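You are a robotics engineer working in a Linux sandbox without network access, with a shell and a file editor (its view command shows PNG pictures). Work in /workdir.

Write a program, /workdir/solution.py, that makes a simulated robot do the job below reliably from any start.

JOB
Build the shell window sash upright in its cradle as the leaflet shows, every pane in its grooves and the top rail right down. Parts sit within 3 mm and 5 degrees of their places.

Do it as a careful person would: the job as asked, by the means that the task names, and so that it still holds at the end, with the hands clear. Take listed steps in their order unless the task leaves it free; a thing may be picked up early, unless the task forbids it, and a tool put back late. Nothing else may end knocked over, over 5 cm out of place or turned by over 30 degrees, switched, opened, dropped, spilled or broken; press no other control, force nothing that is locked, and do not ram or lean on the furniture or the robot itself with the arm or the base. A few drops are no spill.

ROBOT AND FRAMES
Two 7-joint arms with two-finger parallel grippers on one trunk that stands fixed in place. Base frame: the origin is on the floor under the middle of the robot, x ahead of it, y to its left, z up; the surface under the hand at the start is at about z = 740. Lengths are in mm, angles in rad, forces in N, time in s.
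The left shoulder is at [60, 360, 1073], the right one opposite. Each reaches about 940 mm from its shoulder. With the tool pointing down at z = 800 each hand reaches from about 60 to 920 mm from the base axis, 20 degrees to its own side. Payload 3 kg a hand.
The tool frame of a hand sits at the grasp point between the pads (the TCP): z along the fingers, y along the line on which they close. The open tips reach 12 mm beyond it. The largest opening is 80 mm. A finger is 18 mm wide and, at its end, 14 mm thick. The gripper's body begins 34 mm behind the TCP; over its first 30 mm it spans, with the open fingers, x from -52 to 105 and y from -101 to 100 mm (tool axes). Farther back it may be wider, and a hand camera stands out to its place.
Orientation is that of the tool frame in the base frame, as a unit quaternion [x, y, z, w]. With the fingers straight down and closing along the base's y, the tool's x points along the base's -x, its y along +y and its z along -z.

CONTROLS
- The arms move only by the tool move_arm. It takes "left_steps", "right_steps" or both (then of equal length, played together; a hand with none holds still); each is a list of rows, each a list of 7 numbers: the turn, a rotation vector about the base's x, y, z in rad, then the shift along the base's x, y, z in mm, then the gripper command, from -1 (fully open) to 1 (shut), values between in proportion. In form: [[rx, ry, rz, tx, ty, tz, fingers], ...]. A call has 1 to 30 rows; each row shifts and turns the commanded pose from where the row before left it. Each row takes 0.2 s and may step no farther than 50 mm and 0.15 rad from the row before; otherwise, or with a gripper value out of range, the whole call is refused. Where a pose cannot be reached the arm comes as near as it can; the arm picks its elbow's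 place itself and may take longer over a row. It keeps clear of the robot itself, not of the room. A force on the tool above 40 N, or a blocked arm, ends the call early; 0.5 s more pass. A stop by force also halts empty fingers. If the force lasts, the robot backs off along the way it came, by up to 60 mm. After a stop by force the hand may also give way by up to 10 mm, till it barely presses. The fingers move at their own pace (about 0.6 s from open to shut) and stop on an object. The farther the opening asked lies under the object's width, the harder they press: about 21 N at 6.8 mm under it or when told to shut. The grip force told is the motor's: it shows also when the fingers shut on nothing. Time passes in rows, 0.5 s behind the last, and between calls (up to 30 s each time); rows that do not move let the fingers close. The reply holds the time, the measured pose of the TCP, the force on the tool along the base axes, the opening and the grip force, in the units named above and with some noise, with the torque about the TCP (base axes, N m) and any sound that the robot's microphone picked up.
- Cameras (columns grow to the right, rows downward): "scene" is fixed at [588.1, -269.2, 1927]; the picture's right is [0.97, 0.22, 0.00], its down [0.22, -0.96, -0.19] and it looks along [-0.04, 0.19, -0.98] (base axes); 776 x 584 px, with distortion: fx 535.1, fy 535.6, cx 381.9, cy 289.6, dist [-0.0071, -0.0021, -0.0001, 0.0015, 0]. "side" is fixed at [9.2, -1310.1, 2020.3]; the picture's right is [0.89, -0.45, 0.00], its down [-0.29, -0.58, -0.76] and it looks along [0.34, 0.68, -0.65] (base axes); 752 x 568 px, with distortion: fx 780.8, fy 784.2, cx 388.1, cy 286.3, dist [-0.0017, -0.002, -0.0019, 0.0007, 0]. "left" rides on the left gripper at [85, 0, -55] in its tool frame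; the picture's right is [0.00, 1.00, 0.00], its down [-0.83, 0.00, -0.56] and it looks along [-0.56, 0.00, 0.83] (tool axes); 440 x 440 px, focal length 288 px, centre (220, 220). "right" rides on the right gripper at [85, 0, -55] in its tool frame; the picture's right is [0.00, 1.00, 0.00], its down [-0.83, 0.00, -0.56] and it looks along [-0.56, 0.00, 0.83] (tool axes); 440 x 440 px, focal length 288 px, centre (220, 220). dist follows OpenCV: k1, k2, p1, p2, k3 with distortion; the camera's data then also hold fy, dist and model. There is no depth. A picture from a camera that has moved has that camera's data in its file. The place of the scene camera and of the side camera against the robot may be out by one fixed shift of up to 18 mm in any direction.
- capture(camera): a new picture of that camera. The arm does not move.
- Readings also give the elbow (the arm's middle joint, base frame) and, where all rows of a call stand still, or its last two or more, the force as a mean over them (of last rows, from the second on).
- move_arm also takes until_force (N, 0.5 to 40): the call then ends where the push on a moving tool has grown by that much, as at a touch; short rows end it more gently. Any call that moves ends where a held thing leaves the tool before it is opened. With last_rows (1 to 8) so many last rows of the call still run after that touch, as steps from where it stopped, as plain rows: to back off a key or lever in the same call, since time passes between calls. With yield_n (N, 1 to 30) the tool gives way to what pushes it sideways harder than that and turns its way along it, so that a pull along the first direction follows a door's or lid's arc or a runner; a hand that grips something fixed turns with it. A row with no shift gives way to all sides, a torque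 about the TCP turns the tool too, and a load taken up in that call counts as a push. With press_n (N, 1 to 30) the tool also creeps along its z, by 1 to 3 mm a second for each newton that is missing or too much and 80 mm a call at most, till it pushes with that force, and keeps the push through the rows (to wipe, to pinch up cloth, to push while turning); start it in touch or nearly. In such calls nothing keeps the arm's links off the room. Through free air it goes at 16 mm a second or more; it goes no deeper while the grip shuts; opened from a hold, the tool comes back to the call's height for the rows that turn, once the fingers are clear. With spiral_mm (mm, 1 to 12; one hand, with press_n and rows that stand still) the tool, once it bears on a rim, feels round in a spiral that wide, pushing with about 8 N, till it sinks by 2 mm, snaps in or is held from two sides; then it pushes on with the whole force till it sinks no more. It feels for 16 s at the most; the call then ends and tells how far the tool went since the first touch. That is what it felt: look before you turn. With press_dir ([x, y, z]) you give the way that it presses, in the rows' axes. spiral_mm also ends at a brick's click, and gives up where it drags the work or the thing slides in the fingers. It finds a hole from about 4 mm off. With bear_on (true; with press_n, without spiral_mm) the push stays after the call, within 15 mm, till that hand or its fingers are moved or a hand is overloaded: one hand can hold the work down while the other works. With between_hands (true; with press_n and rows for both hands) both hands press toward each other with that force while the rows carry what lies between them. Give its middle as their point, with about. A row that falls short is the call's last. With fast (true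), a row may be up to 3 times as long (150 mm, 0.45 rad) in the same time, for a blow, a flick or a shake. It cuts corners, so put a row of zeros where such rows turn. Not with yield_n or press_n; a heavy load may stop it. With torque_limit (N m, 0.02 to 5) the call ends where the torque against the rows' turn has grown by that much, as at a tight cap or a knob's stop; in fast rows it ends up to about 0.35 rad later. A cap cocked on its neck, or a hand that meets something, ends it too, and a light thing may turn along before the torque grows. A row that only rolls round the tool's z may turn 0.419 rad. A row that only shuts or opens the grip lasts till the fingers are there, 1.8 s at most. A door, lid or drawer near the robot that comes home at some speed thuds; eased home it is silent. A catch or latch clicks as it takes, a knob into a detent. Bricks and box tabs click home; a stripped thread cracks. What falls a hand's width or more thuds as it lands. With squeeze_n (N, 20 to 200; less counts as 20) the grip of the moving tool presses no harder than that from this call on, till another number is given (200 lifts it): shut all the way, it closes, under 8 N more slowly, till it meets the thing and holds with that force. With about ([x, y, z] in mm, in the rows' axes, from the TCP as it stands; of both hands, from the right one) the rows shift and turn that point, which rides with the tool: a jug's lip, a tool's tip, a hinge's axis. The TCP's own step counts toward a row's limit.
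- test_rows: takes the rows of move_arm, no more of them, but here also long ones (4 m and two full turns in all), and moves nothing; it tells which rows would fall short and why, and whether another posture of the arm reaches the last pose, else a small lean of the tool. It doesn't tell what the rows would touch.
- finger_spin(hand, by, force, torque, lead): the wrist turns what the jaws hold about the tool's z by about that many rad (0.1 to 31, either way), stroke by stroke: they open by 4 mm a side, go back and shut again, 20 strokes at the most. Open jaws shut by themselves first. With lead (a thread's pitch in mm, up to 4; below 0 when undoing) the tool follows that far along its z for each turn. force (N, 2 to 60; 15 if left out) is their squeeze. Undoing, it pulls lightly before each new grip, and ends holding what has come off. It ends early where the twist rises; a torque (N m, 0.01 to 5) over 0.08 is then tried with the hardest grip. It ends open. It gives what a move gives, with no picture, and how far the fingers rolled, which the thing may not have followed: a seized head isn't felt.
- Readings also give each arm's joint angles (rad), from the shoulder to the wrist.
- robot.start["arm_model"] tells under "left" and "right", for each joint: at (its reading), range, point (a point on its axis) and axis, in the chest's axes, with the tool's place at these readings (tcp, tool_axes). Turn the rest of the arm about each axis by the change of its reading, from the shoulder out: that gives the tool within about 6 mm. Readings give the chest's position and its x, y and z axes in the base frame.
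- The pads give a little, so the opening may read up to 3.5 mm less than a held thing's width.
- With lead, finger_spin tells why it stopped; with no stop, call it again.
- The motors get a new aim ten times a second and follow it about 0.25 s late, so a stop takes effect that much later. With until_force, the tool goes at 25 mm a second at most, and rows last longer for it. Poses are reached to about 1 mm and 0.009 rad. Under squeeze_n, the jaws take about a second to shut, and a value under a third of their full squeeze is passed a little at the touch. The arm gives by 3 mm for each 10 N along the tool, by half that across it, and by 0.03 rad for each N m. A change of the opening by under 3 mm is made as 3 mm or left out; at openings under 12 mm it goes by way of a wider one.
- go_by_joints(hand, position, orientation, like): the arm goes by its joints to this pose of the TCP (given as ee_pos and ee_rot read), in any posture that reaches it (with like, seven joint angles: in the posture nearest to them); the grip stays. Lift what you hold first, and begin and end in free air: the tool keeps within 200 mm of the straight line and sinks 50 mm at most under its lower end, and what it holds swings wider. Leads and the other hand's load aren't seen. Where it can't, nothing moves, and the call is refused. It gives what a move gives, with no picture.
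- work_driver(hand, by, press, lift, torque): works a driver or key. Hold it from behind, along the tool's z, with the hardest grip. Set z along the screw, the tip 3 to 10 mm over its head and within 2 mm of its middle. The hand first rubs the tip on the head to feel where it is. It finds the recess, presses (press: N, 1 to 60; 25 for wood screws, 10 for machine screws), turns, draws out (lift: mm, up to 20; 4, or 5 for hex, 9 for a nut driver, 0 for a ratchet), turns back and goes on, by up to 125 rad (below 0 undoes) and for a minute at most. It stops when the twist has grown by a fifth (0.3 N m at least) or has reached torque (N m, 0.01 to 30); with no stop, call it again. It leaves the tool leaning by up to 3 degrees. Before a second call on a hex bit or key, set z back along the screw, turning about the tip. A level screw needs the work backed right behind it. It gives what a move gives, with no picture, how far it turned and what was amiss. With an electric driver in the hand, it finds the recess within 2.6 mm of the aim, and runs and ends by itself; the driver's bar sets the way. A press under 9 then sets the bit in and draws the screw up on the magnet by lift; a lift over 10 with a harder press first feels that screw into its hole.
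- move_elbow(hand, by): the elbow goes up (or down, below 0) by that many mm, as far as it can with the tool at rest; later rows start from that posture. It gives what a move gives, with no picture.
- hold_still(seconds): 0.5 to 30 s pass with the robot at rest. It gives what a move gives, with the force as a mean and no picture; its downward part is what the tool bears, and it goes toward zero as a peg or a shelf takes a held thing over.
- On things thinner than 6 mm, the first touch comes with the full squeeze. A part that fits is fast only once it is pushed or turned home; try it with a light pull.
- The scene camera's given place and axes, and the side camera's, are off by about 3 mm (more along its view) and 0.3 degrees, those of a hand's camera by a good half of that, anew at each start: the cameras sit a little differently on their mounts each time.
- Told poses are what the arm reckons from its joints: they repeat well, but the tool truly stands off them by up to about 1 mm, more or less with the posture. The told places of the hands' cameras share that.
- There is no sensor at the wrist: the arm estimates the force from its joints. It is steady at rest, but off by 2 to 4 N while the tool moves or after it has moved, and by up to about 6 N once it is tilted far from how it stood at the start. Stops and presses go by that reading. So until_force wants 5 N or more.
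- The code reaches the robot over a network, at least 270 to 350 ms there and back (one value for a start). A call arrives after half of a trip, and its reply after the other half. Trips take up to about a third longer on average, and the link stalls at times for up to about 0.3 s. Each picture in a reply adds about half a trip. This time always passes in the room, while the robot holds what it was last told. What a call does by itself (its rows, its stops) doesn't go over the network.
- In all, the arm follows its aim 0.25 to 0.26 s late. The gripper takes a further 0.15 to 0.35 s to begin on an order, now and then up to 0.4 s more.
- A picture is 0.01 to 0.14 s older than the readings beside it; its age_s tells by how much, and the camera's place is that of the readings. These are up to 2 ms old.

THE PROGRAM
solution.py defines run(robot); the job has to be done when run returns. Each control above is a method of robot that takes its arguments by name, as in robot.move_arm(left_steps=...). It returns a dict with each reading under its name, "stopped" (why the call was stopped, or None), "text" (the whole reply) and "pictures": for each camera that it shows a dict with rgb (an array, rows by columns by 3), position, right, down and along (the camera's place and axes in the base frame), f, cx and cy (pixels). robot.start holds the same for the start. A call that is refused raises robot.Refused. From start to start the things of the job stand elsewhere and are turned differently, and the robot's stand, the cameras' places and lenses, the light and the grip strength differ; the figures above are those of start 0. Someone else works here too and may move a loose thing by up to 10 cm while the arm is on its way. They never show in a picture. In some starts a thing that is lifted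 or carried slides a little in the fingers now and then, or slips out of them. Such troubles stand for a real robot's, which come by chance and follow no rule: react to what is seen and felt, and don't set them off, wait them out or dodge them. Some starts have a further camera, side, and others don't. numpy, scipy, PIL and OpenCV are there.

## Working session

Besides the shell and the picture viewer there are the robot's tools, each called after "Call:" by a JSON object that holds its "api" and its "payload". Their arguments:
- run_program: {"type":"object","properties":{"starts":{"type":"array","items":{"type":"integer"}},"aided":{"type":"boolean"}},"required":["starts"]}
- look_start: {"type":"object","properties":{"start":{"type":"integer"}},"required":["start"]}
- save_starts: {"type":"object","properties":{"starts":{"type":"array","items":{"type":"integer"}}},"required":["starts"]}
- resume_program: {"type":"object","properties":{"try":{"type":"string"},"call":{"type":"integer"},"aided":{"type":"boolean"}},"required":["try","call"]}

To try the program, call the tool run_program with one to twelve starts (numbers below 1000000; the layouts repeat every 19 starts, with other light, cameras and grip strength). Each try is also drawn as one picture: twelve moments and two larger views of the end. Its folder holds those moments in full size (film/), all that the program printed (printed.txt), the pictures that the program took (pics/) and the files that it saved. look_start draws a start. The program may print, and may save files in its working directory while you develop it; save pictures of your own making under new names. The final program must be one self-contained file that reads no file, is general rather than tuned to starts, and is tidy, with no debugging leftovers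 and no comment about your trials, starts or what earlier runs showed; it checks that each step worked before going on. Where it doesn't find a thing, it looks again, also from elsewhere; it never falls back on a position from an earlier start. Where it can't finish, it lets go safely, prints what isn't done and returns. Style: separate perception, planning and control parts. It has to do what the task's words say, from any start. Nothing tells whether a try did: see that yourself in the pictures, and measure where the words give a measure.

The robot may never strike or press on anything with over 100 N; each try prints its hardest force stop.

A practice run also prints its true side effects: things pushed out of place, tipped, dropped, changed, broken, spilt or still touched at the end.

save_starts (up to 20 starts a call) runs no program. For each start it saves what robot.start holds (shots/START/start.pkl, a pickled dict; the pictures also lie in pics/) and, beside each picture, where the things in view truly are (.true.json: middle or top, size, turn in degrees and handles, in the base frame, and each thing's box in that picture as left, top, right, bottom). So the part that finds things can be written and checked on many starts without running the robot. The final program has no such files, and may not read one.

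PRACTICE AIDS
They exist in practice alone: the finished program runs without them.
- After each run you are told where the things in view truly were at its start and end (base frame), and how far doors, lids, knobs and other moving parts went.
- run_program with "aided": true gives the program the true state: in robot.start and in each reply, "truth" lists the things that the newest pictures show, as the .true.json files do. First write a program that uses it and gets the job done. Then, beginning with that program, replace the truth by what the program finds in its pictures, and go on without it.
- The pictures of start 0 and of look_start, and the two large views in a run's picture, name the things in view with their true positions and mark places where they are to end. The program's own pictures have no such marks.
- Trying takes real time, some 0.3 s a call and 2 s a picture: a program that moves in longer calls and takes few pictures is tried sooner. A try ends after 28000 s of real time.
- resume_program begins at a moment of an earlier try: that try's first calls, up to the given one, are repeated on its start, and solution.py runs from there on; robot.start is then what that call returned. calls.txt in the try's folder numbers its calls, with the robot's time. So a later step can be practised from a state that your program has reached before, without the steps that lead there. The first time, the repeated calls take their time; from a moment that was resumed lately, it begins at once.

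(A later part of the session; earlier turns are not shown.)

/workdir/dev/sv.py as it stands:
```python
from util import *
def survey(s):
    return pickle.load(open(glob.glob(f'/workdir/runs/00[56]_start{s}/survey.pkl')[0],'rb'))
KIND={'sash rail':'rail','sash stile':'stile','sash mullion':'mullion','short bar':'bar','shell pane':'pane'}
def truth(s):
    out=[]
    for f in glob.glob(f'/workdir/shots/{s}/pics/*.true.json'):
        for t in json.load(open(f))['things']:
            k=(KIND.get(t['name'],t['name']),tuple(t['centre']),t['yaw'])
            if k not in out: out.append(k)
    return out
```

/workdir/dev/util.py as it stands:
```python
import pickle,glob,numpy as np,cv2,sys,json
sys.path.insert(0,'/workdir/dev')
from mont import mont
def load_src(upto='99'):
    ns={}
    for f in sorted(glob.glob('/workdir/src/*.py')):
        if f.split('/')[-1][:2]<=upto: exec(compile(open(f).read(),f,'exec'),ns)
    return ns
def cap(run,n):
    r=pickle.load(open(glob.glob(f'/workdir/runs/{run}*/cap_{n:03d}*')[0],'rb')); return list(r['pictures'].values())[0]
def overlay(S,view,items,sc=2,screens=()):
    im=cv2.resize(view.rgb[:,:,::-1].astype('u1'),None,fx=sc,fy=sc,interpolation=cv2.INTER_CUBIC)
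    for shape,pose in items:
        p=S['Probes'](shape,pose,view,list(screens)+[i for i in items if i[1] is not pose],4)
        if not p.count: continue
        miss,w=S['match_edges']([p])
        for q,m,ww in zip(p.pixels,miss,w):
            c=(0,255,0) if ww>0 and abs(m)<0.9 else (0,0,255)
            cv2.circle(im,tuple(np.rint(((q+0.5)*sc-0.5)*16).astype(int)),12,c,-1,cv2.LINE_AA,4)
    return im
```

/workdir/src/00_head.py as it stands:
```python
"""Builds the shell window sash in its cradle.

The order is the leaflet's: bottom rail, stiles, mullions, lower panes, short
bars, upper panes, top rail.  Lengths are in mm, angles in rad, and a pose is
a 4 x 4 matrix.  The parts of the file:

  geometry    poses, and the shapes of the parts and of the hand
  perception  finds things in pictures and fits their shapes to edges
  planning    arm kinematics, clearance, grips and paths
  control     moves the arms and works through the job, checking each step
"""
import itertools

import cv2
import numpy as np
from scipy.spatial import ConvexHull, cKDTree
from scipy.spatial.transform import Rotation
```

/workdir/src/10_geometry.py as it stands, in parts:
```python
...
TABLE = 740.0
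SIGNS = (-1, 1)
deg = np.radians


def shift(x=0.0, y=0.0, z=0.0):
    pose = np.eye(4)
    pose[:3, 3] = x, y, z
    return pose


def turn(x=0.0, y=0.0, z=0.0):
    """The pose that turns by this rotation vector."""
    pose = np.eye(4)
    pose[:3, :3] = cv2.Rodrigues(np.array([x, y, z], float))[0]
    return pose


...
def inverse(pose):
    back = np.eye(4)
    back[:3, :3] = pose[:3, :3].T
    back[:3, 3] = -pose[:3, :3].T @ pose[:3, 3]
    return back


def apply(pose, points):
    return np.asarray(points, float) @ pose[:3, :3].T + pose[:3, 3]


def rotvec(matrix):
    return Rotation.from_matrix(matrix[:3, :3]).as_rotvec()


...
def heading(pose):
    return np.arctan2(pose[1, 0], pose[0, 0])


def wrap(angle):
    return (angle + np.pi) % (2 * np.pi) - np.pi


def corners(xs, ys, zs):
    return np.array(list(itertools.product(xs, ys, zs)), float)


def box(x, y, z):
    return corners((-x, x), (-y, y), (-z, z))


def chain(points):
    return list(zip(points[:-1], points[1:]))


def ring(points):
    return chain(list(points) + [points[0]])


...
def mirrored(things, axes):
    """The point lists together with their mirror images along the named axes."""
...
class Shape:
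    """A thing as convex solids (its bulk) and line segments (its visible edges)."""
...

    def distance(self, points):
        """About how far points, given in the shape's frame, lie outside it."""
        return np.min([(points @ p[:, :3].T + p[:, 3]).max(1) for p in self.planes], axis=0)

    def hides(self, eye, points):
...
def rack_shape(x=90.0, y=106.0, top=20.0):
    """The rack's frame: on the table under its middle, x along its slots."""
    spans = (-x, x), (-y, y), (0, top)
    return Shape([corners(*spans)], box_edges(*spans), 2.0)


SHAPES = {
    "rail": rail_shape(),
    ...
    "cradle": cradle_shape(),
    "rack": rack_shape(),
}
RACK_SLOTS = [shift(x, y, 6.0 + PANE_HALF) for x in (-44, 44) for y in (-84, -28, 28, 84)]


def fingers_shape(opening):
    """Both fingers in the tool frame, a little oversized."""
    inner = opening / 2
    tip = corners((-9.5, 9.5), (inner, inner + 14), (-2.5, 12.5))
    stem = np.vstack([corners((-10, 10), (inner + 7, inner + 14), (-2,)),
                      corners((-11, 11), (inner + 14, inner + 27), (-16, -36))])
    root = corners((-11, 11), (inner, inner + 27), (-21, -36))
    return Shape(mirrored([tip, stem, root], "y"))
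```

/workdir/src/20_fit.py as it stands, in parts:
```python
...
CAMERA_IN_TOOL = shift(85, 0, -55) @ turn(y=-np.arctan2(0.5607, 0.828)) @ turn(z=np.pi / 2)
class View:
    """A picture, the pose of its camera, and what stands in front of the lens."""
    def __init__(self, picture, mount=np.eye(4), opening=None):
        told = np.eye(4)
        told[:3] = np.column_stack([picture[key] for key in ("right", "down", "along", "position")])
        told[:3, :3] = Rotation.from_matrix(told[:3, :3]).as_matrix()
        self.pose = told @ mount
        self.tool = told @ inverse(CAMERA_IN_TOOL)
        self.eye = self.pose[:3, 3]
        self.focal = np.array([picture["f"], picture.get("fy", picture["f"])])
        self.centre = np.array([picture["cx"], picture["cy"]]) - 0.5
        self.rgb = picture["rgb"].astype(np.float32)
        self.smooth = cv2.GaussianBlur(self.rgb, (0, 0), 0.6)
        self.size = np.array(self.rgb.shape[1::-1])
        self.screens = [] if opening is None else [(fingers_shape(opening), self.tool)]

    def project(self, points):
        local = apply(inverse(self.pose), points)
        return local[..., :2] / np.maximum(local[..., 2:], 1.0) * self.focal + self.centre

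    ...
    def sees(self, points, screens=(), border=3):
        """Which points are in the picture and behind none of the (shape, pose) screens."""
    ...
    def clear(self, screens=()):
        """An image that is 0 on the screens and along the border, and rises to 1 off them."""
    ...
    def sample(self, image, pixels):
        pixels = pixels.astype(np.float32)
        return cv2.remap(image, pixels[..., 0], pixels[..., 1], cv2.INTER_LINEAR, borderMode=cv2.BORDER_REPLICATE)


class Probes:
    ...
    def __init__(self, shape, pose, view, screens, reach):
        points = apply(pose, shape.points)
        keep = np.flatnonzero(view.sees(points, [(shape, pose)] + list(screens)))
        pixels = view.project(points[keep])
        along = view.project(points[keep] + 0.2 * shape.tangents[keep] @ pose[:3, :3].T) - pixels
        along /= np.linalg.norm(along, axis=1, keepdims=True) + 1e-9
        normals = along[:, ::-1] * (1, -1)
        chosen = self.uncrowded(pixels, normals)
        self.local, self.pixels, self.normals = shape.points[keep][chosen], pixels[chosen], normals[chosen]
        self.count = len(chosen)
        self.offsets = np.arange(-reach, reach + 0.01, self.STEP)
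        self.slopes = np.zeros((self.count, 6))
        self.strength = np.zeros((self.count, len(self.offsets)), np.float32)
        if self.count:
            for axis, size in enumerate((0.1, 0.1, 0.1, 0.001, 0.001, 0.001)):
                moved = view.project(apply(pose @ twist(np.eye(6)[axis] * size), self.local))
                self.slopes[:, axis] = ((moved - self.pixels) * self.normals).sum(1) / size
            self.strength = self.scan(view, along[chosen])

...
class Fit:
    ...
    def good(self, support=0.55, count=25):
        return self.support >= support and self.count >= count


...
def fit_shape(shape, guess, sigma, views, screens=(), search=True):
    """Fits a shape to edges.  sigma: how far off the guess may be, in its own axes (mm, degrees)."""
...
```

View /workdir/v/a.png

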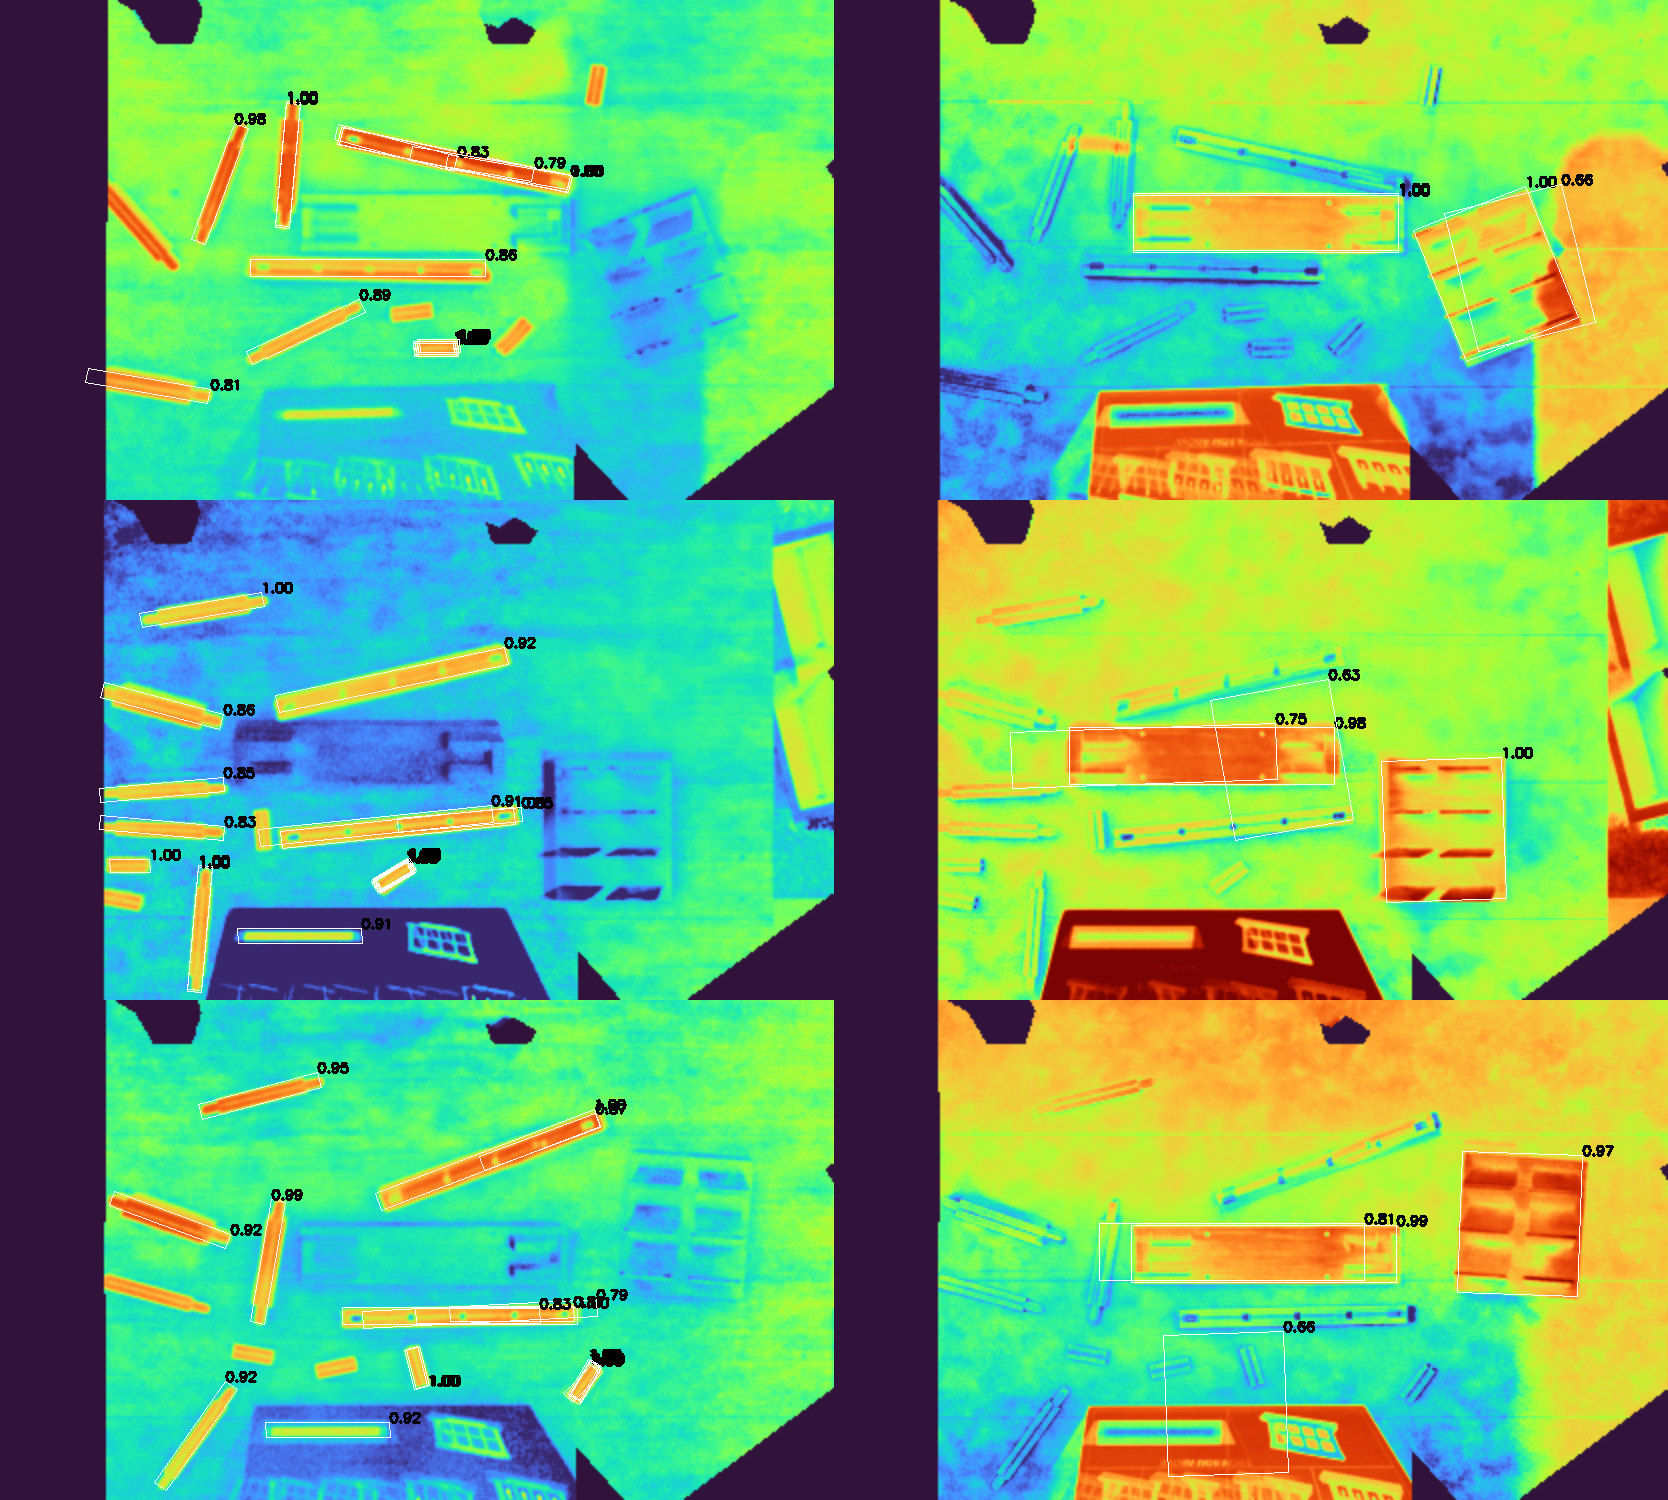

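```bash
cd /workdir && python - <<'EOF'
p='/workdir/src/10_geometry.py'; s=open(p).read()
s=s.replace('''    return Rotation.from_matrix(matrix[:3, :3]).as_rotvec()
''','''    return cv2.Rodrigues(np.ascontiguousarray(matrix[:3, :3]))[0].ravel()
''')
s=s.replace('''def corners(xs, ys, zs):''','''def raised(pose, by):
    return shift(z=by) @ pose


DOWN = np.diag([-1.0, 1.0, -1.0, 1.0])
HALF_TURN = turn(z=np.pi)


def corners(xs, ys, zs):''')
s=s.replace('''    def distance(self, points):
        """About how far points, given in the shape's frame, lie outside it."""
        return np.min([(points @ p[:, :3].T + p[:, 3]).max(1) for p in self.planes], axis=0)
''','''    @functools.cached_property
    def skin(self):
        """Points spread over the surface, finer on a small thing than on a large one."""
        spacing = np.clip(np.sort(self.high - self.low)[1] / 20, 4.0, 12.0)
        points = []
        for solid in self.solids:
            for a, b, c in solid[ConvexHull(solid).simplices]:
                for u in np.linspace(0, 1, int(max(norm(b - a), norm(c - a)) / spacing * 1.5) + 2):
                    points.append(np.linspace(a + u * (b - a), a + u * (c - a), int(u * norm(c - b) / spacing * 1.5) + 2))
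        points = np.vstack([self.corners] + points)
        return points[np.unique(np.floor(points / spacing), axis=0, return_index=True)[1]]

    def distance(self, points):
        """About how far points, given in the shape's frame, lie outside it."""
        return np.min([(p[:, :3] @ points.T + p[:, 3:]).max(0) for p in self.planes], axis=0)
''')
s=s.replace('''SHAPES = {''','''def leaflet_shape(y=210.0, foot=195.0, lean=149.0, low=9.0, top=268.0):
    """The leaflet's frame: on the table under the middle of its lower edge, x away from the robot."""
    board = [(0, -y, low), (0, y, low), (lean, y, top), (lean, -y, top)]
    solids = [np.vstack([board, np.add(board, (4, 0, -2))]), corners((0, foot), (-y, y), (0, 4))]
    return Shape(solids, ring(board), 4.0)


SHAPES = {''')
s=s.replace('''    "rack": rack_shape(),
''','''    "rack": rack_shape(),
    "leaflet": leaflet_shape(),
''')
i=s.index('def fingers_shape')
s=s[:i]+'''class Thing:
    """A part or a fixture, where it is believed to be."""

    def __init__(self, kind, pose):
        self.kind, self.shape, self.pose = kind, SHAPES[kind], pose

    @property
    def centre(self):
        return self.pose[:3, 3]


def screens_of(things, but=None):
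    return [(thing.shape, thing.pose) for thing in things if thing is not but]


def finger_solids(opening):
    """Both fingers in the tool frame, a little oversized."""
    inner = opening / 2
    tip = np.vstack([corners((-9.5, 9.5), (inner, inner + 14), (-5.5, 10)), corners((-7.5, 7.5), (inner, inner + 14), (12.2,))])
    stem = np.vstack([corners((-10, 10), (inner + 6, inner + 14), (-5,)),
                      corners((-11, 11), (inner + 12, inner + 27), (-16, -36))])
    root = corners((-11, 11), (inner, inner + 27), (-21, -36))
    return mirrored([tip, stem, root], "y")


@functools.lru_cache(maxsize=None)
def fingers_shape(opening):
    return Shape(finger_solids(opening))


@functools.lru_cache(maxsize=None)
def hand_shape(opening):
    """The gripper with its fingers, its camera and the wrist behind it, in the tool frame."""
    body = np.vstack([corners((-22, 22), (-101, 101), (-34,)), corners((-32, 32), (-103, 103), (-65, -100))])
    plug = corners((-53, -27), (-17, 17), (-76, -37))
    camera = [(x, y, z) for x, z in ((73, -61), (97, -45), (113, -66), (88, -81)) for y in (-15, 15)]
    bracket = [(x, y, z) for x, z in ((85, -64), (90, -78), (30, -97), (30, -84)) for y in (-12, 12)]
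    flange = corners((-35, 35), (-92, 102), (-100, -152))
    housing = [(54 * np.cos(a), 54 * np.sin(a), z) for a in np.arange(8) * np.pi / 4 + np.pi / 8 for z in (-100, -292)]
    return Shape(finger_solids(opening) + [body, plug, camera, bracket, flange, housing])
'''
s=s.replace("deg = np.radians\n","deg = np.radians\nnorm = np.linalg.norm\n")
open(p,'w').write(s)
p='/workdir/src/00_head.py'; s=open(p).read()
s=s.replace("import itertools","import functools\nimport itertools")
open(p,'w').write(s)
p='/workdir/src/20_fit.py'; s=open(p).read()
s=s.replace("fingers_shape(opening), self.tool","fingers_shape(round(opening)), self.tool").replace("np.linalg.norm(","norm(")
open(p,'w').write(s)
EOF
sed -i 's/np\.linalg\.norm(/norm(/' src/10_geometry.py
cat > src/21_find.py <<'EOF'


def camera_mount(picture, opening):
    """How a hand's camera sits off its told place, from where it sees the open fingers."""
    edges = np.array([
        [(10.86, 13.03, -4.01), (10.95, 12.88, 7.99)], [(11.03, 7.99, -3.99), (10.74, 8.02, 8.01)],
        [(7.78, 8.8, 11.0), (7.77, 12.5, 10.94)], [(7.65, 1.01, 10.75), (7.9, 7.5, 10.87)],
        [(-8.75, 0.51, -5.01), (-8.85, 6.5, -5.13)], [(8.0, 6.68, -6.84), (-8.0, 6.75, -6.75)],
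        [(10.78, 13.99, -6.22), (11.81, 18.44, -14.23)], [(-6.73, 6.61, -6.33), (-7.14, 11.95, -16.35)],
        [(11.53, 5.72, -6.42), (11.6, 12.35, -16.42)]])
    fingers = Shape([box(0.01, 0.01, 0.01)], mirrored(edges + (0, opening / 2, 0), "y"), 0.7)
    view = View(picture)
    fit = fit_shape(fingers, view.tool, (2, 2, 2, 0.15, 0.15, 0.15), [view])
    return inverse(CAMERA_IN_TOOL) @ inverse(fit.pose) @ view.tool @ CAMERA_IN_TOOL if fit.good() else np.eye(4)


# =============================================================================
# Perception: finding things on the table
# =============================================================================

WORK_AREA = (250.0, -720.0), (1020.0, 620.0)


def warmth(rgb):
    """High on the sash's wood, against the table and the grey fixtures."""
    return np.log(np.maximum(rgb[..., 0] - 0.6 * rgb[..., 1] - 0.4 * rgb[..., 2], 0) + 8)


def paleness(rgb):
    """High on the grey fixtures and the leaflet, against the table and the wood."""
    return np.log(np.maximum(rgb[..., 2] - 0.45 * rgb[..., 0], 0) + 8)


def box_pairs(x, y):
    """Points just inside a rectangle's outline, and their partners just outside it."""
    inset = min(0.5 * y, 7.0)
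    along = np.linspace(-1, 1, int(np.clip(x / 11, 4, 10))) * (x - 8)
    across = np.linspace(-1, 1, 3) * (y - inset)
    inner = [(a, s * (y - inset)) for a in along for s in SIGNS] + [(s * (x - 7), a) for a in across for s in SIGNS]
    outer = [(a, s * (y + 8)) for a in along for s in SIGNS] + [(s * (x + 8), a) for a in across for s in SIGNS]
    return np.array([inner, outer])


class Chart:
    """One measure of colour from several views, laid onto a level plane."""

    CELL = 3.0

    def __init__(self, views, measure, area, z, screens=()):
        self.low = np.array(area[0], float)
        xs, ys = (np.arange(a, b, self.CELL) for a, b in zip(*area))
        self.points = np.stack([*np.meshgrid(xs, ys, indexing="ij"), np.full((len(xs), len(ys)), z)], -1)
        total, weight = np.zeros((2, len(xs), len(ys)))
        for view in views:
            rays, pixels = self.points - view.eye, view.project(self.points)
            trust = view.sample(view.clear(screens), pixels) * (rays @ view.pose[:3, 2] > 20)
            trust *= (rays[..., 2] / norm(rays, axis=2)) ** 6 * (view.focal[0] / rays[..., 2]) ** 4
            total += trust * view.sample(measure(cv2.GaussianBlur(view.rgb, (0, 0), 1.0)), pixels)
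            weight += trust
        self.value = np.where(weight > 1e-5, total / (weight + 1e-12), np.nan).astype(np.float32)

    def blank(self, thing, margin=4.0):
        """Forgets what lies within a thing's outline."""
        cells = (apply(thing.pose, thing.shape.corners)[:, 1::-1] - self.low[::-1]) / self.CELL
        outline = cv2.convexHull(np.rint(cells).astype(np.int32))
        mask = np.zeros(self.value.shape, np.uint8)
        cv2.fillConvexPoly(mask, outline, 1)
        cv2.polylines(mask, [outline], True, 1, int(2 * margin / self.CELL))
        self.value[mask > 0] = np.nan

    def outlines(self, pairs, headings, contrast, least=0.35):
        """Level poses at which the inner points of the pairs outshine the outer ones, best first."""
        pad = int(norm(pairs, axis=2).max() / self.CELL) + 2
        padded = np.pad(self.value / contrast, pad, constant_values=np.nan)
        rows, columns = self.value.shape
        best, best_heading = np.zeros((2, rows, columns), np.float32)
        for angle in headings:
            cells = np.rint(pairs @ turn(z=angle)[:2, :2].T / self.CELL).astype(int) + pad
            score = np.zeros_like(best)
            for (i, j), (k, m) in zip(*cells):
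                step = padded[i:i + rows, j:j + columns] - padded[k:k + rows, m:m + columns]
                cv2.patchNaNs(step, 0.1)
                score += np.tanh(step)
            best_heading[score > best] = angle
            best = np.maximum(best, score)
        peaks = np.argwhere((best >= cv2.dilate(best, np.ones((7, 7), np.uint8))) & (best > least * pairs.shape[1]))
        peaks = sorted(map(tuple, peaks), key=lambda cell: -best[cell])
        return [shift(*self.points[cell][:2], TABLE) @ turn(z=float(best_heading[cell])) for cell in peaks]


def level_sigma(pose, slide, spin, lift=0.5):
    """The sigma of a thing that rests on one face: it slides and spins only."""
    up = np.abs(pose[2, :3]) > 0.7
    return np.r_[np.where(up, lift, slide), np.where(up, spin, 0.1)]


def find_fixtures(views):
    """The leaflet, the cradle and the rack, as far as they are found."""
    chart = Chart(views, paleness, WORK_AREA, TABLE + 13)
    edge = np.linspace(-195, 195, 10)
    leaflet = np.array([[(9, y) for y in edge] + [(x, s * 198) for x in (8, 16, 24) for s in SIGNS],
                        [(-10, y) for y in edge] + [(x, s * 232) for x in (8, 16, 24) for s in SIGNS]])
    found = {}
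    for kind, pairs, headings, contrast in (("leaflet", leaflet, np.arange(-20, 21, 2), 1.5),
                                            ("cradle", box_pairs(198, 42), np.arange(60, 121, 2), 0.4),
                                            ("rack", box_pairs(90, 106), np.arange(0, 180, 3), 0.4)):
        screens = screens_of(found.values())
        guesses = chart.outlines(pairs, deg(headings), contrast)[:3]
        fits = [fit_shape(SHAPES[kind], guess, level_sigma(guess, 5, 1.5), views, screens) for guess in guesses]
        fit = max(fits, key=lambda one: one.support, default=None)
        if fit and fit.good(0.35):
            found[kind] = Thing(kind, fit.pose)
            chart.blank(found[kind])
    return found


def lying_fits(kinds, spot, views, screens):
    """Fits each of the kinds as lying at a spot of the table, with a groove or a side up."""
    for kind in kinds:
        shape = SHAPES[kind]
        for guess in (raised(spot, shape.high[2]), raised(spot, shape.high[1]) @ turn(x=np.pi / 2)):
            yield kind, fit_shape(shape, guess, level_sigma(guess, 4, 90 / shape.high[0] + 1), views, screens)


def find_wood(views, wanted, known, area=WORK_AREA):
    """Finds wooden parts of the wanted kinds (a list, with repeats) apart from the known things."""
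    wanted, found = list(wanted), []
    tall = [thing for thing in known if apply(thing.pose, thing.shape.corners)[:, 2].max() > TABLE + 60]
    chart = Chart(views, warmth, area, TABLE + 17, screens_of(tall))
    for thing in known:
        if thing.kind in ("rail", "stile", "mullion", "bar"):
            chart.blank(thing)
    for kinds, half, step in ((("rail",), (176, 13), 2), (("stile", "mullion"), (93, 11), 4), (("bar",), (30, 10), 12)):
        if not set(kinds) & set(wanted):
            continue
        tried, fits = [], []
        for spot in chart.outlines(box_pairs(*half), deg(np.arange(0, 180, step)), 0.6):
            if len(tried) < sum(map(wanted.count, kinds)) + 2 and not any(overlaps(spot, other, half) for other in tried):
                tried.append(spot)
                fits += lying_fits([kind for kind in kinds if kind in wanted], spot, views, screens_of(known + found))
        for kind, fit in sorted(fits, key=lambda pair: -pair[1].support):
            if kind in wanted and fit.good(0.5, 20) and not any(overlaps(fit.pose, other.pose, half) for other in found):
                wanted.remove(kind)
                found.append(Thing(kind, fit.pose))
                found[-1].fit = fit
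                chart.blank(found[-1])
    return found


def overlaps(pose, other, half):
    along, across = np.abs((pose[:2, 3] - other[:2, 3]) @ turn(z=heading(other))[:2, :2])
    return along < 1.5 * half[0] and across < 14
EOF
cd dev && cat > f1.py <<'EOF'
from sv import *
import time
S=load_src(); globals().update(S)
np.set_printoptions(precision=1,suppress=True,linewidth=200)
out={}
for s in map(int,sys.argv[1:]):
    st,log,pics=survey(s); t=time.time()
    m={h:camera_mount(st['pictures'][h],st[h+'_grip_width']) for h in('left','right')}
    views=[View(p,m[c],80) for c,p,_ in pics[:6]]
    fx=find_fixtures(views); c=fx.get('cradle')
    W=find_wood(views,['rail']*2+['stile']*2+['mullion']*3+['bar']*4,list(fx.values()))
    tr=truth(s)
    def err(w):
        d=[np.linalg.norm(w.centre-c) for k,c,y in tr if k==w.kind]; return f'{min(d):.0f}' if d and (w.kind!='bar' or min(d)<10) else ''
    print(s,f'{time.time()-t:.0f}s',' '.join(f'{k[0]}{(v.centre-(c.centre if k!="cradle" else (0,0,740)))}{np.degrees(heading(v.pose)):.1f}' for k,v in fx.items()),'|',' '.join(f'{w.kind[0]}{"" if abs(w.pose[2,2])>.7 else "*"}{w.fit.support*100:.0f}/{err(w)}' for w in W),flush=True)
    out[s]=({k:v.pose for k,v in fx.items()},[(w.kind,w.pose) for w in W])
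    pickle.dump(out[s],open(f'world_{s}.pkl','wb'))
EOF
export OMP_NUM_THREADS=1 OPENBLAS_NUM_THREADS=1; python f1.py 0 1 2 3 4 5 6 7 8 9 > a.txt & python f1.py 10 11 12 13 14 15 16 17 18 > b.txt; wait; cat a.txt b.txt
```

```text
0 6s l[247.3  26.1   0.6]2.1 c[581.8   0.1  -0.7]89.9 r[-61.8 352.8   1.3]106.9 | r97/2 r83/2 s99/1 s97/1 m96/1 m96/2 m93/1 b98/ b98/ b96/1 b*71/
1 6s l[242.9 -27.7   0.1]2.1 c[632.5  51.2  -0.3]90.1 r[-50.3 364.3   0.5]102.9 | r89/1 r87/1 m98/2 m97/1 m96/1 s94/1 s90/0 b95/ b84/ b83/1 b*70/
2 6s l[248.3 -43.2   0.4]1.8 c[583.4  -0.8  -0.4]90.0 r[ 84.  347.    0.6]110.8 | r76/1 r73/1 m97/1 s96/1 m93/1 s92/1 m87/1 b96/ b83/ b75/2 b68/
3 6s l[239.3   6.2   0.5]-3.1 c[583.   49.7  -0.5]89.9 r[  1.4 336.4   0.9]95.4 | r91/1 r88/0 s100/1 m99/1 m99/1 s96/1 m91/1 b96/ b95/ b87/ b80/0
4 6s l[245.8  11.3   0.1]-0.7 c[633.   -0.7  -0.1]90.2 r[-13.7 308.7   0.4]94.4 | r92/1 r90/1 m96/1 s95/2 s94/1 m93/1 m92/1 b91/ b87/ b83/ b80/1
5 6s l[225.7  28.4  -0.4]-0.2 c[ 583.  -150.5   -0. ]89.9 r[-44.1 360.8   1.5]58.1 | r98/1 r96/0 m99/1 s95/1 s94/0 b99/ b98/0 b97/
6 5s l[240.2 -25.6   0.1]-0.5 c[ 583.4 -100.5   -0.4]90.0 r[-64.4 368.7   1.5]67.7 | r89/1 r81/1 m98/1 m96/0 m94/0 s93/0 s81/0 b100/ b96/ b93/2 b93/
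7 6s l[250.8 -23.    1.5]-1.1 c[ 632.7 -102.1   -1.4]90.2 r[-24.5 374.6   2.2]60.1 | r91/3 r60/3 m99/3 m98/3 s98/3 m*89/3 s89/3 b77/4 b65/ b60/ b56/
8 6s l[246.1  18.3  -0.6]0.2 c[ 584.4 -100.     0.3]90.0 r[-117.2  350.5    0.5]78.6 | r96/1 r94/2 m97/2 m94/2 m92/2 s86/1 b99/ b96/ b94/1 b90/
9 6s l[242.3  20.5  -0.4]0.4 c[633.5  50.3   0.4]89.9 r[-107.3  371.8   -0.6]78.5 | r81/0 r78/0 m99/0 s98/1 s97/1 m95/1 m95/1 b98/ b91/1 b*82/ b*63/
10 5s l[235.1  -0.1  -0.1]-0.0 c[631.6 -99.6  -0.2]90.1 r[110.9 368.5   0.1]90.3 | r93/2 r*89/2 m94/2 s93/1 m91/2 s88/1 m78/1 b99/ b90/ b88/ b85/2
11 6s l[242.9  67.4   0.3]2.9 c[582.5 -50.6  -0.3]90.0 r[ 24.6 344.8   1.2]86.9 | r98/1 r91/1 m99/1 s97/1 s97/1 m88/1 m80/1 b96/ b89/ b88/ b*55/6
12 6s l[240.8  -9.9   1.2]0.1 c[632.   49.7  -1.2]90.1 r[105.9 363.1   1.4]117.3 | r81/1 r79/1 s96/2 s95/2 m90/2 m81/2 m*69/2 b100/ b96/ b93/ b67/
13 6s l[234.3  30.6   0.6]-2.6 c[582.6  49.1  -0.8]90.0 r[-12.4 381.4   1. ]113.9 | r98/2 r91/1 m99/1 s98/1 s97/1 m95/1 m89/1 b97/ b97/ b94/2 b87/
14 5s l[245.2  15.7  -0.1]1.7 c[632.7 -50.3   0. ]89.9 r[-21.7 368.3   0.6]63.3 | r98/0 r94/1 m99/1 s98/0 m98/1 m97/1 s94/1 b97/ b94/ b93/1 b88/
15 6s l[227.7 -58.8   0.5]0.3 c[632.3  -0.4  -0.5]90.0 r[-37.6 380.    0.7]86.0 | r97/1 r90/1 m99/1 s97/1 s95/1 m94/1 m92/0 b98/ b98/ b94/2 b94/
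16 5s l[227.6  18.8   0.4]-1.0 c[632.  -99.9  -0.5]90.0 r[-23.6 337.1   1.9]58.8 | r98/1 r97/1 m98/1 s93/1 m93/1 m88/1 b97/ b96/ b83/2 b80/
17 7s l[220.1  42.8  -0.4]-3.5 c[632.7   0.4   0.4]90.0 r[ -8.6 299.4   0.4]87.8 | r94/0 r90/1 s98/1 m98/1 s98/1 m91/1 m91/1 b94/ b90/ b83/ b78/1
18 7s l[234.8  10.4  -0.3]-2.3 c[583.9   0.4   0.1]89.8 r[-70.3 355.    0.1]77.8 | r94/1 r83/1 s99/1 s99/0 m96/1 m90/1 m90/0 b96/ b94/ b87/2 b67/
```

```bash
cd /workdir && python - <<'EOF'
p='/workdir/src/21_find.py'; s=open(p).read()
i=s.index('def lying_fits'); j=s.index('def find_wood')
s=s[:i]+'''def shows_groove(shape, pose, views, screens):
    """Whether a dark line runs along the middle of a lying part's upper face."""
    along = np.linspace(-1, 1, 30) * 0.85 * min(shape.high[0], 65)
    dips = []
    for view in views:
        points = apply(pose, corners(along, np.linspace(-6, 6, 13), shape.high[2:]))
        seen = view.sees(points, screens).reshape(30, 13).all(1)
        if seen.sum() > 8:
            profile = np.median(view.sample(view.smooth[..., 0], view.project(points).reshape(30, 13, 2))[seen], axis=0)
            dips.append(profile[3:-3].min() / min(profile[:4].max(), profile[-4:].max()))
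    return min(dips, default=0.0) < 0.9


def fit_lying(kind, spot, views, screens, slide=4.0):
    """Fits a wooden part as lying at a spot of the table, with a groove up or else a side."""
    shape = SHAPES[kind]
    spin = np.degrees(0.4 * slide / shape.high[0]) + 1
    guess = raised(spot, shape.high[2])
    fit = fit_shape(shape, guess, level_sigma(guess, slide, spin), views, screens)
    if not shows_groove(shape, fit.pose, views, screens):
        guess = raised(spot, shape.high[1]) @ turn(x=np.pi / 2)
        fit = max(fit, fit_shape(shape, guess, level_sigma(guess, slide, spin), views, screens), key=lambda f: f.support)
    return fit


def spot_of(pose):
    return shift(*pose[:2, 3], TABLE) @ turn(z=heading(pose))


'''+s[j:]
s=s.replace('''fits += lying_fits([kind for kind in kinds if kind in wanted], spot, views, screens_of(known + found))''','''fits += [(kind, fit_lying(kind, spot, views, screens_of(known + found))) for kind in kinds if kind in wanted]''')
open(p,'w').write(s)
EOF
cat > src/30_arm.py <<'EOF'


# =============================================================================
# Planning: the arms and the room they have
# =============================================================================

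SIDES = ("left", "right")
OUTWARD = {"left": 1, "right": -1}


def other_side(side):
    return "left" if side == "right" else "right"


def tool_pose(position, yaw=0.0, tilt=0.0):
    """The tool pointing down, then tilted so that its camera rises, then turned about the vertical."""
    return shift(*position) @ turn(z=yaw) @ turn(y=tilt) @ DOWN


def yaw_of(tool):
    return np.arctan2(-tool[0, 1], tool[1, 1])


class Arm:
    """The kinematics of one arm."""

    MARGIN = np.array([0.1, 0.1, 0.1, 0.1, 0.1, 0.1, 0.1])
    BALLS = np.array([75.0] * 4 + [68.0] * 4 + [55.0] * 2)

    def __init__(self, start, side):
        model = start["arm_model"][side]
        chest = np.array(start["chest position"])
        self.at = np.array(model["at"])
        self.low, self.high = np.array(model["range"]).T
        self.low[3] = 0.5
        self.axes = np.array(model["axis"]) / norm(model["axis"], axis=1, keepdims=True)
        self.points = np.array(model["point"]) + chest
        self.home = shift(*(chest + model["tcp"]))
        self.home[:3, :3] = Rotation.from_matrix(np.array(model["tool_axes"]).T).as_matrix()
        self.twists = np.zeros((7, 4, 4))
        self.twists[:, :3, :3] = np.cross(np.eye(3), self.axes[:, None])
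        self.twists[:, :3, 3] = np.cross(self.points, self.axes)
        self.squares = self.twists @ self.twists

    def forward(self, joints):
        """The tool's pose, and each joint's axis and place."""
        angles = (joints - self.at)[:, None, None]
        frames = np.eye(4) + np.sin(angles) * self.twists + (1 - np.cos(angles)) * self.squares
        for k in range(1, 7):
            frames[k] = frames[k - 1] @ frames[k]
        axes = np.einsum("kij,kj->ki", frames[:, :3, :3], self.axes)
        points = np.einsum("kij,kj->ki", frames[:, :3, :3], self.points) + frames[:, :3, 3]
        return frames[6] @ self.home, axes, points

    def settle(self, joints, target, free, rounds):
        """Turns the free joints as little as may be till the tool is at the target; None if it can't."""
        joints = joints.copy()
        for _ in range(rounds):
            tool, axes, points = self.forward(joints)
            error = np.r_[(target[:3, 3] - tool[:3, 3]) / 1000, rotvec(target[:3, :3] @ tool[:3, :3].T)]
            if norm(error) < 1e-3:
                return joints
            arms = (tool[:3, 3] - points) / 1000
            slopes = np.hstack([axes[:, [1, 2, 0]] * arms[:, [2, 0, 1]] - axes[:, [2, 0, 1]] * arms[:, [1, 2, 0]], axes])[free]
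            step = slopes @ np.linalg.solve(slopes.T @ slopes + 1e-5 * np.eye(6), error)
            joints[free] += step * min(1.0, 0.5 / np.abs(step).max())
        return None

    def slack(self, joints):
        """How far the joints are from their nearest stop."""
        return -1.0 if joints is None else np.min(np.minimum(joints - self.low, self.high - joints) - self.MARGIN)

    def posture(self, target):
        """The joints, elbow up, that put the tool at the target; None if it is out of reach."""
        reach = target[:3, 3] - 207 * target[:3, 2] - self.points[0]
        if norm(reach) > 810:
            return None
        bearing = np.arctan2(reach[1], reach[0])
        guess = np.array([bearing * self.axes[0, 2], 0.2, 0.0, 2.0, 0.0, 0.9, wrap(bearing - yaw_of(target))])
        joints = self.settle(guess, target, [0, 1, 3, 4, 5, 6], 16)
        if joints is not None:
            middle = (self.low[6] + self.high[6]) / 2
            joints[6] = middle + wrap(joints[6] - middle)
        return joints if self.slack(joints) > 0 else None

    def track(self, joints, poses):
        """The joints that the arm takes along the poses; None if it would run into a stop."""
        least, track = min(self.slack(joints) - 0.02, 0.0), []
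        for pose in poses:
            previous, joints = joints, self.settle(joints, pose, slice(None), 5)
            if self.slack(joints) < least or np.abs(joints - previous).max() > 0.45:
                return None
            track.append(joints)
        return track

    def balls(self, joints):
        """The middles of the balls that hold the arm from its shoulder to its wrist."""
        _, axes, points = self.forward(joints)
        shoulder, elbow, wrist = points[[0, 3, 4]]
        return np.vstack([np.linspace(shoulder, elbow, 4), np.linspace(elbow, wrist, 5)[1:],
                          wrist + 45 * axes[5], wrist - 45 * axes[5]])


class Room:
    """What a hand has to keep clear of: things, the table, the wall and the other arm."""

    FAR = 40.0

    def __init__(self, things, wall, other_hand=None, other_balls=None):
        self.clouds = [apply(thing.pose, thing.shape.skin) for thing in things]
        if other_hand is not None:
            self.clouds.append(apply(other_hand, hand_shape(80).skin))
        self.lows = np.array([cloud.min(0) for cloud in self.clouds])
        self.highs = np.array([cloud.max(0) for cloud in self.clouds])
        self.wall, self.other_balls = wall, other_balls

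    @functools.cached_property
    def tall(self):
        points = np.vstack(self.clouds)
        return cKDTree(np.vstack([points[points[:, 2] > TABLE + 40], (0, 0, 0)]))

    def gap(self, shape, pose, table=True):
        """The room left round a shape.  The table counts as a little lower than it is."""
        outline = apply(pose, shape.corners)
        low, high = outline.min(0), outline.max(0)
        gap = min(self.FAR, self.wall - high[0], low[2] - TABLE + 5 if table else self.FAR)
        near = np.flatnonzero(((self.lows < high + gap) & (self.highs > low - gap)).all(1))
        back = inverse(pose)
        if len(near):
            points = np.vstack([self.clouds[k] for k in near])
            points = points[((points > low - gap) & (points < high + gap)).all(1)]
            gap = shape.distance(apply(back, points)).min(initial=gap)
        if self.other_balls is not None:
            gap = min(gap, (shape.distance(apply(back, self.other_balls)) - Arm.BALLS).min())
        return gap

    def arm_gap(self, balls):
        gaps = np.minimum(self.tall.query(balls, distance_upper_bound=130)[0], balls[:, 2] - TABLE - 40)
        gaps = np.minimum(gaps, self.wall - balls[:, 0])
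        if self.other_balls is not None:
            gaps = np.minimum(gaps, (norm(balls[:, None] - self.other_balls, axis=2) - Arm.BALLS).min(1))
        return (gaps - Arm.BALLS).min()


def line(start, end, step=30.0, swing=0.1, long_way=False):
    """Poses from the start (left out) to the end; the turn about the vertical may go the long way round."""
    yaw = wrap(yaw_of(end) - yaw_of(start))
    yaw -= 2 * np.pi * np.sign(yaw) * long_way
    lean = rotvec(inverse(start) @ turn(z=-yaw) @ end)
    count = int(max(norm(end[:3, 3] - start[:3, 3]) / step, (abs(yaw) + norm(lean)) / swing)) + 1
    poses = []
    for share in np.arange(1, count + 1) / count:
        poses.append(turn(z=share * yaw) @ start @ turn(*(share * lean)))
        poses[-1][:3, 3] = start[:3, 3] + share * (end[:3, 3] - start[:3, 3])
    return poses


def moved_to(pose, x=None, y=None, z=None):
    pose = pose.copy()
    pose[:3, 3] = [old if new is None else new for old, new in zip(pose[:3, 3], (x, y, z))]
    return pose


def routes(start, end, lane):
    """Chains of poses from the start to the end: over the top, or along the lane in front of the sash."""
    chains = []
    for rise in (0, 40, 90, 150, 220, 300):
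        height = max(start[2, 3], end[2, 3]) + rise
        up, down = moved_to(start, z=height), moved_to(end, z=height)
        near = raised(end, 10)
        chains += [[up, down], [up, moved_to(up, x=lane), moved_to(down, x=lane), down],
                   [up, moved_to(down, x=lane), down], [up, moved_to(up, x=lane), down],
                   [up, moved_to(down, x=lane), moved_to(near, x=lane), near],
                   [up, moved_to(up, x=lane), moved_to(down, x=lane), moved_to(near, x=lane), near],
                   [raised(start, rise), raised(end, rise)]]
    chains = [[start] + middle + [end] for middle in chains]
    return sorted(chains, key=lambda poses: sum(norm((b - a)[:3, 3]) + 20 for a, b in chain(poses)))


def find_route(arm, joints, start, end, room, bodies, lane):
    """Poses that take the tool to the end with the bodies, (shape, pose in the tool), clear of the room."""
    def gap(pose):
        return min(room.gap(shape, pose @ place) for shape, place in bodies)

    tight = [min(gap(pose) - 1.5, 4.0) for pose in (start, end)]
    for wide, long_way in itertools.product((18.0, 9.0), (False, True)):
        for points in routes(start, end, lane):
            poses, needs = [], []
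            for a, b in chain(points):
                if norm(a - b) > 0.01:
                    turning = abs(wrap(yaw_of(b) - yaw_of(a))) > 0.3
                    leg = line(a, b, long_way=long_way and turning)
                    straight = norm((a - b)[:3, :3]) < 0.01
                    leaving = straight and norm((b - start)[:2, 3]) < 1
                    arriving = straight and norm((a - end)[1:3, 3]) < 11 or straight and norm((a - end)[:2, 3]) < 1
                    poses += leg + leg[-1:]
                    needs += [tight[0] if leaving else tight[1] if arriving else wide] * (len(leg) + 1)
            if all(gap(pose) >= need for pose, need in zip(poses, needs)):
                track = arm.track(joints, poses)
                if track is not None and all(room.arm_gap(arm.balls(q)) > wide / 2 for q in track):
                    return poses
    return None
EOF
cd dev && cat > a1.py <<'EOF'
from sv import *
import time
S=load_src(); globals().update(S)
np.set_printoptions(precision=2,suppress=True,linewidth=200)
st,log,pics=survey(0)
rng=np.random.default_rng(0)
for h in SIDES:
    arm=Arm(st,h); ok=0;n=0;t=time.time(); bad=[]
    for k in range(1000):
        q=np.array([rng.uniform(-1.2,1.2),rng.uniform(-.8,1.3),0,rng.uniform(.7,2.8),rng.uniform(-1.4,1.4),rng.uniform(-.4,2),rng.uniform(-3.5,1.9)])
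        T=arm.forward(q)[0]
        if T[2,2]>-0.5 or T[2,3]<745 or T[2,3]>1200: continue
        n+=1; r=arm.posture(T); ok+=r is not None
        if r is None: bad.append(q)
    print(h,ok,n,(time.time()-t)/n); print(np.array(bad)[:8])
print({k:len(v.skin) for k,v in SHAPES.items()},len(hand_shape(80).skin))
EOF
python a1.py
```

```text
left 275 284 0.0006140201864108234
[[-0.47  1.12  0.    1.1   1.11 -0.03 -1.9 ]
 [-1.13 -0.    0.    2.52 -1.02 -0.39 -0.9 ]
 [-1.13  1.06  0.    1.3   0.   -0.17 -2.73]
 [-1.08  0.11  0.    2.37 -0.14 -0.32 -1.53]
 [-0.34  0.43  0.    1.84 -1.31 -0.33 -1.13]
 [-0.97  0.82  0.    1.63  0.85 -0.36  0.55]
 [ 0.63  0.96  0.    1.42 -1.25  0.01 -1.97]
 [-0.04  1.21  0.    1.02 -0.3  -0.09 -2.43]]
right 269 275 0.0004979402368718928
[[ 0.14  0.72  0.    1.93 -0.92  0.03 -0.43]
 [-1.16  0.25  0.    2.51  0.69 -0.19  0.72]
 [-0.93  0.5   0.    2.55 -1.11 -0.38 -1.33]
 [ 0.57  0.07  0.    2.27  1.03 -0.3  -0.51]
 [ 0.03  0.4   0.    2.19  1.36 -0.07  1.09]
 [ 0.48  1.14  0.    1.26 -1.33  0.11 -1.31]]
{'rail': 2564, 'stile': 1753, 'mullion': 1057, 'bar': 336, 'pane': 642, 'cradle': 5698, 'rack': 1094, 'leaflet': 1975} 1801
```

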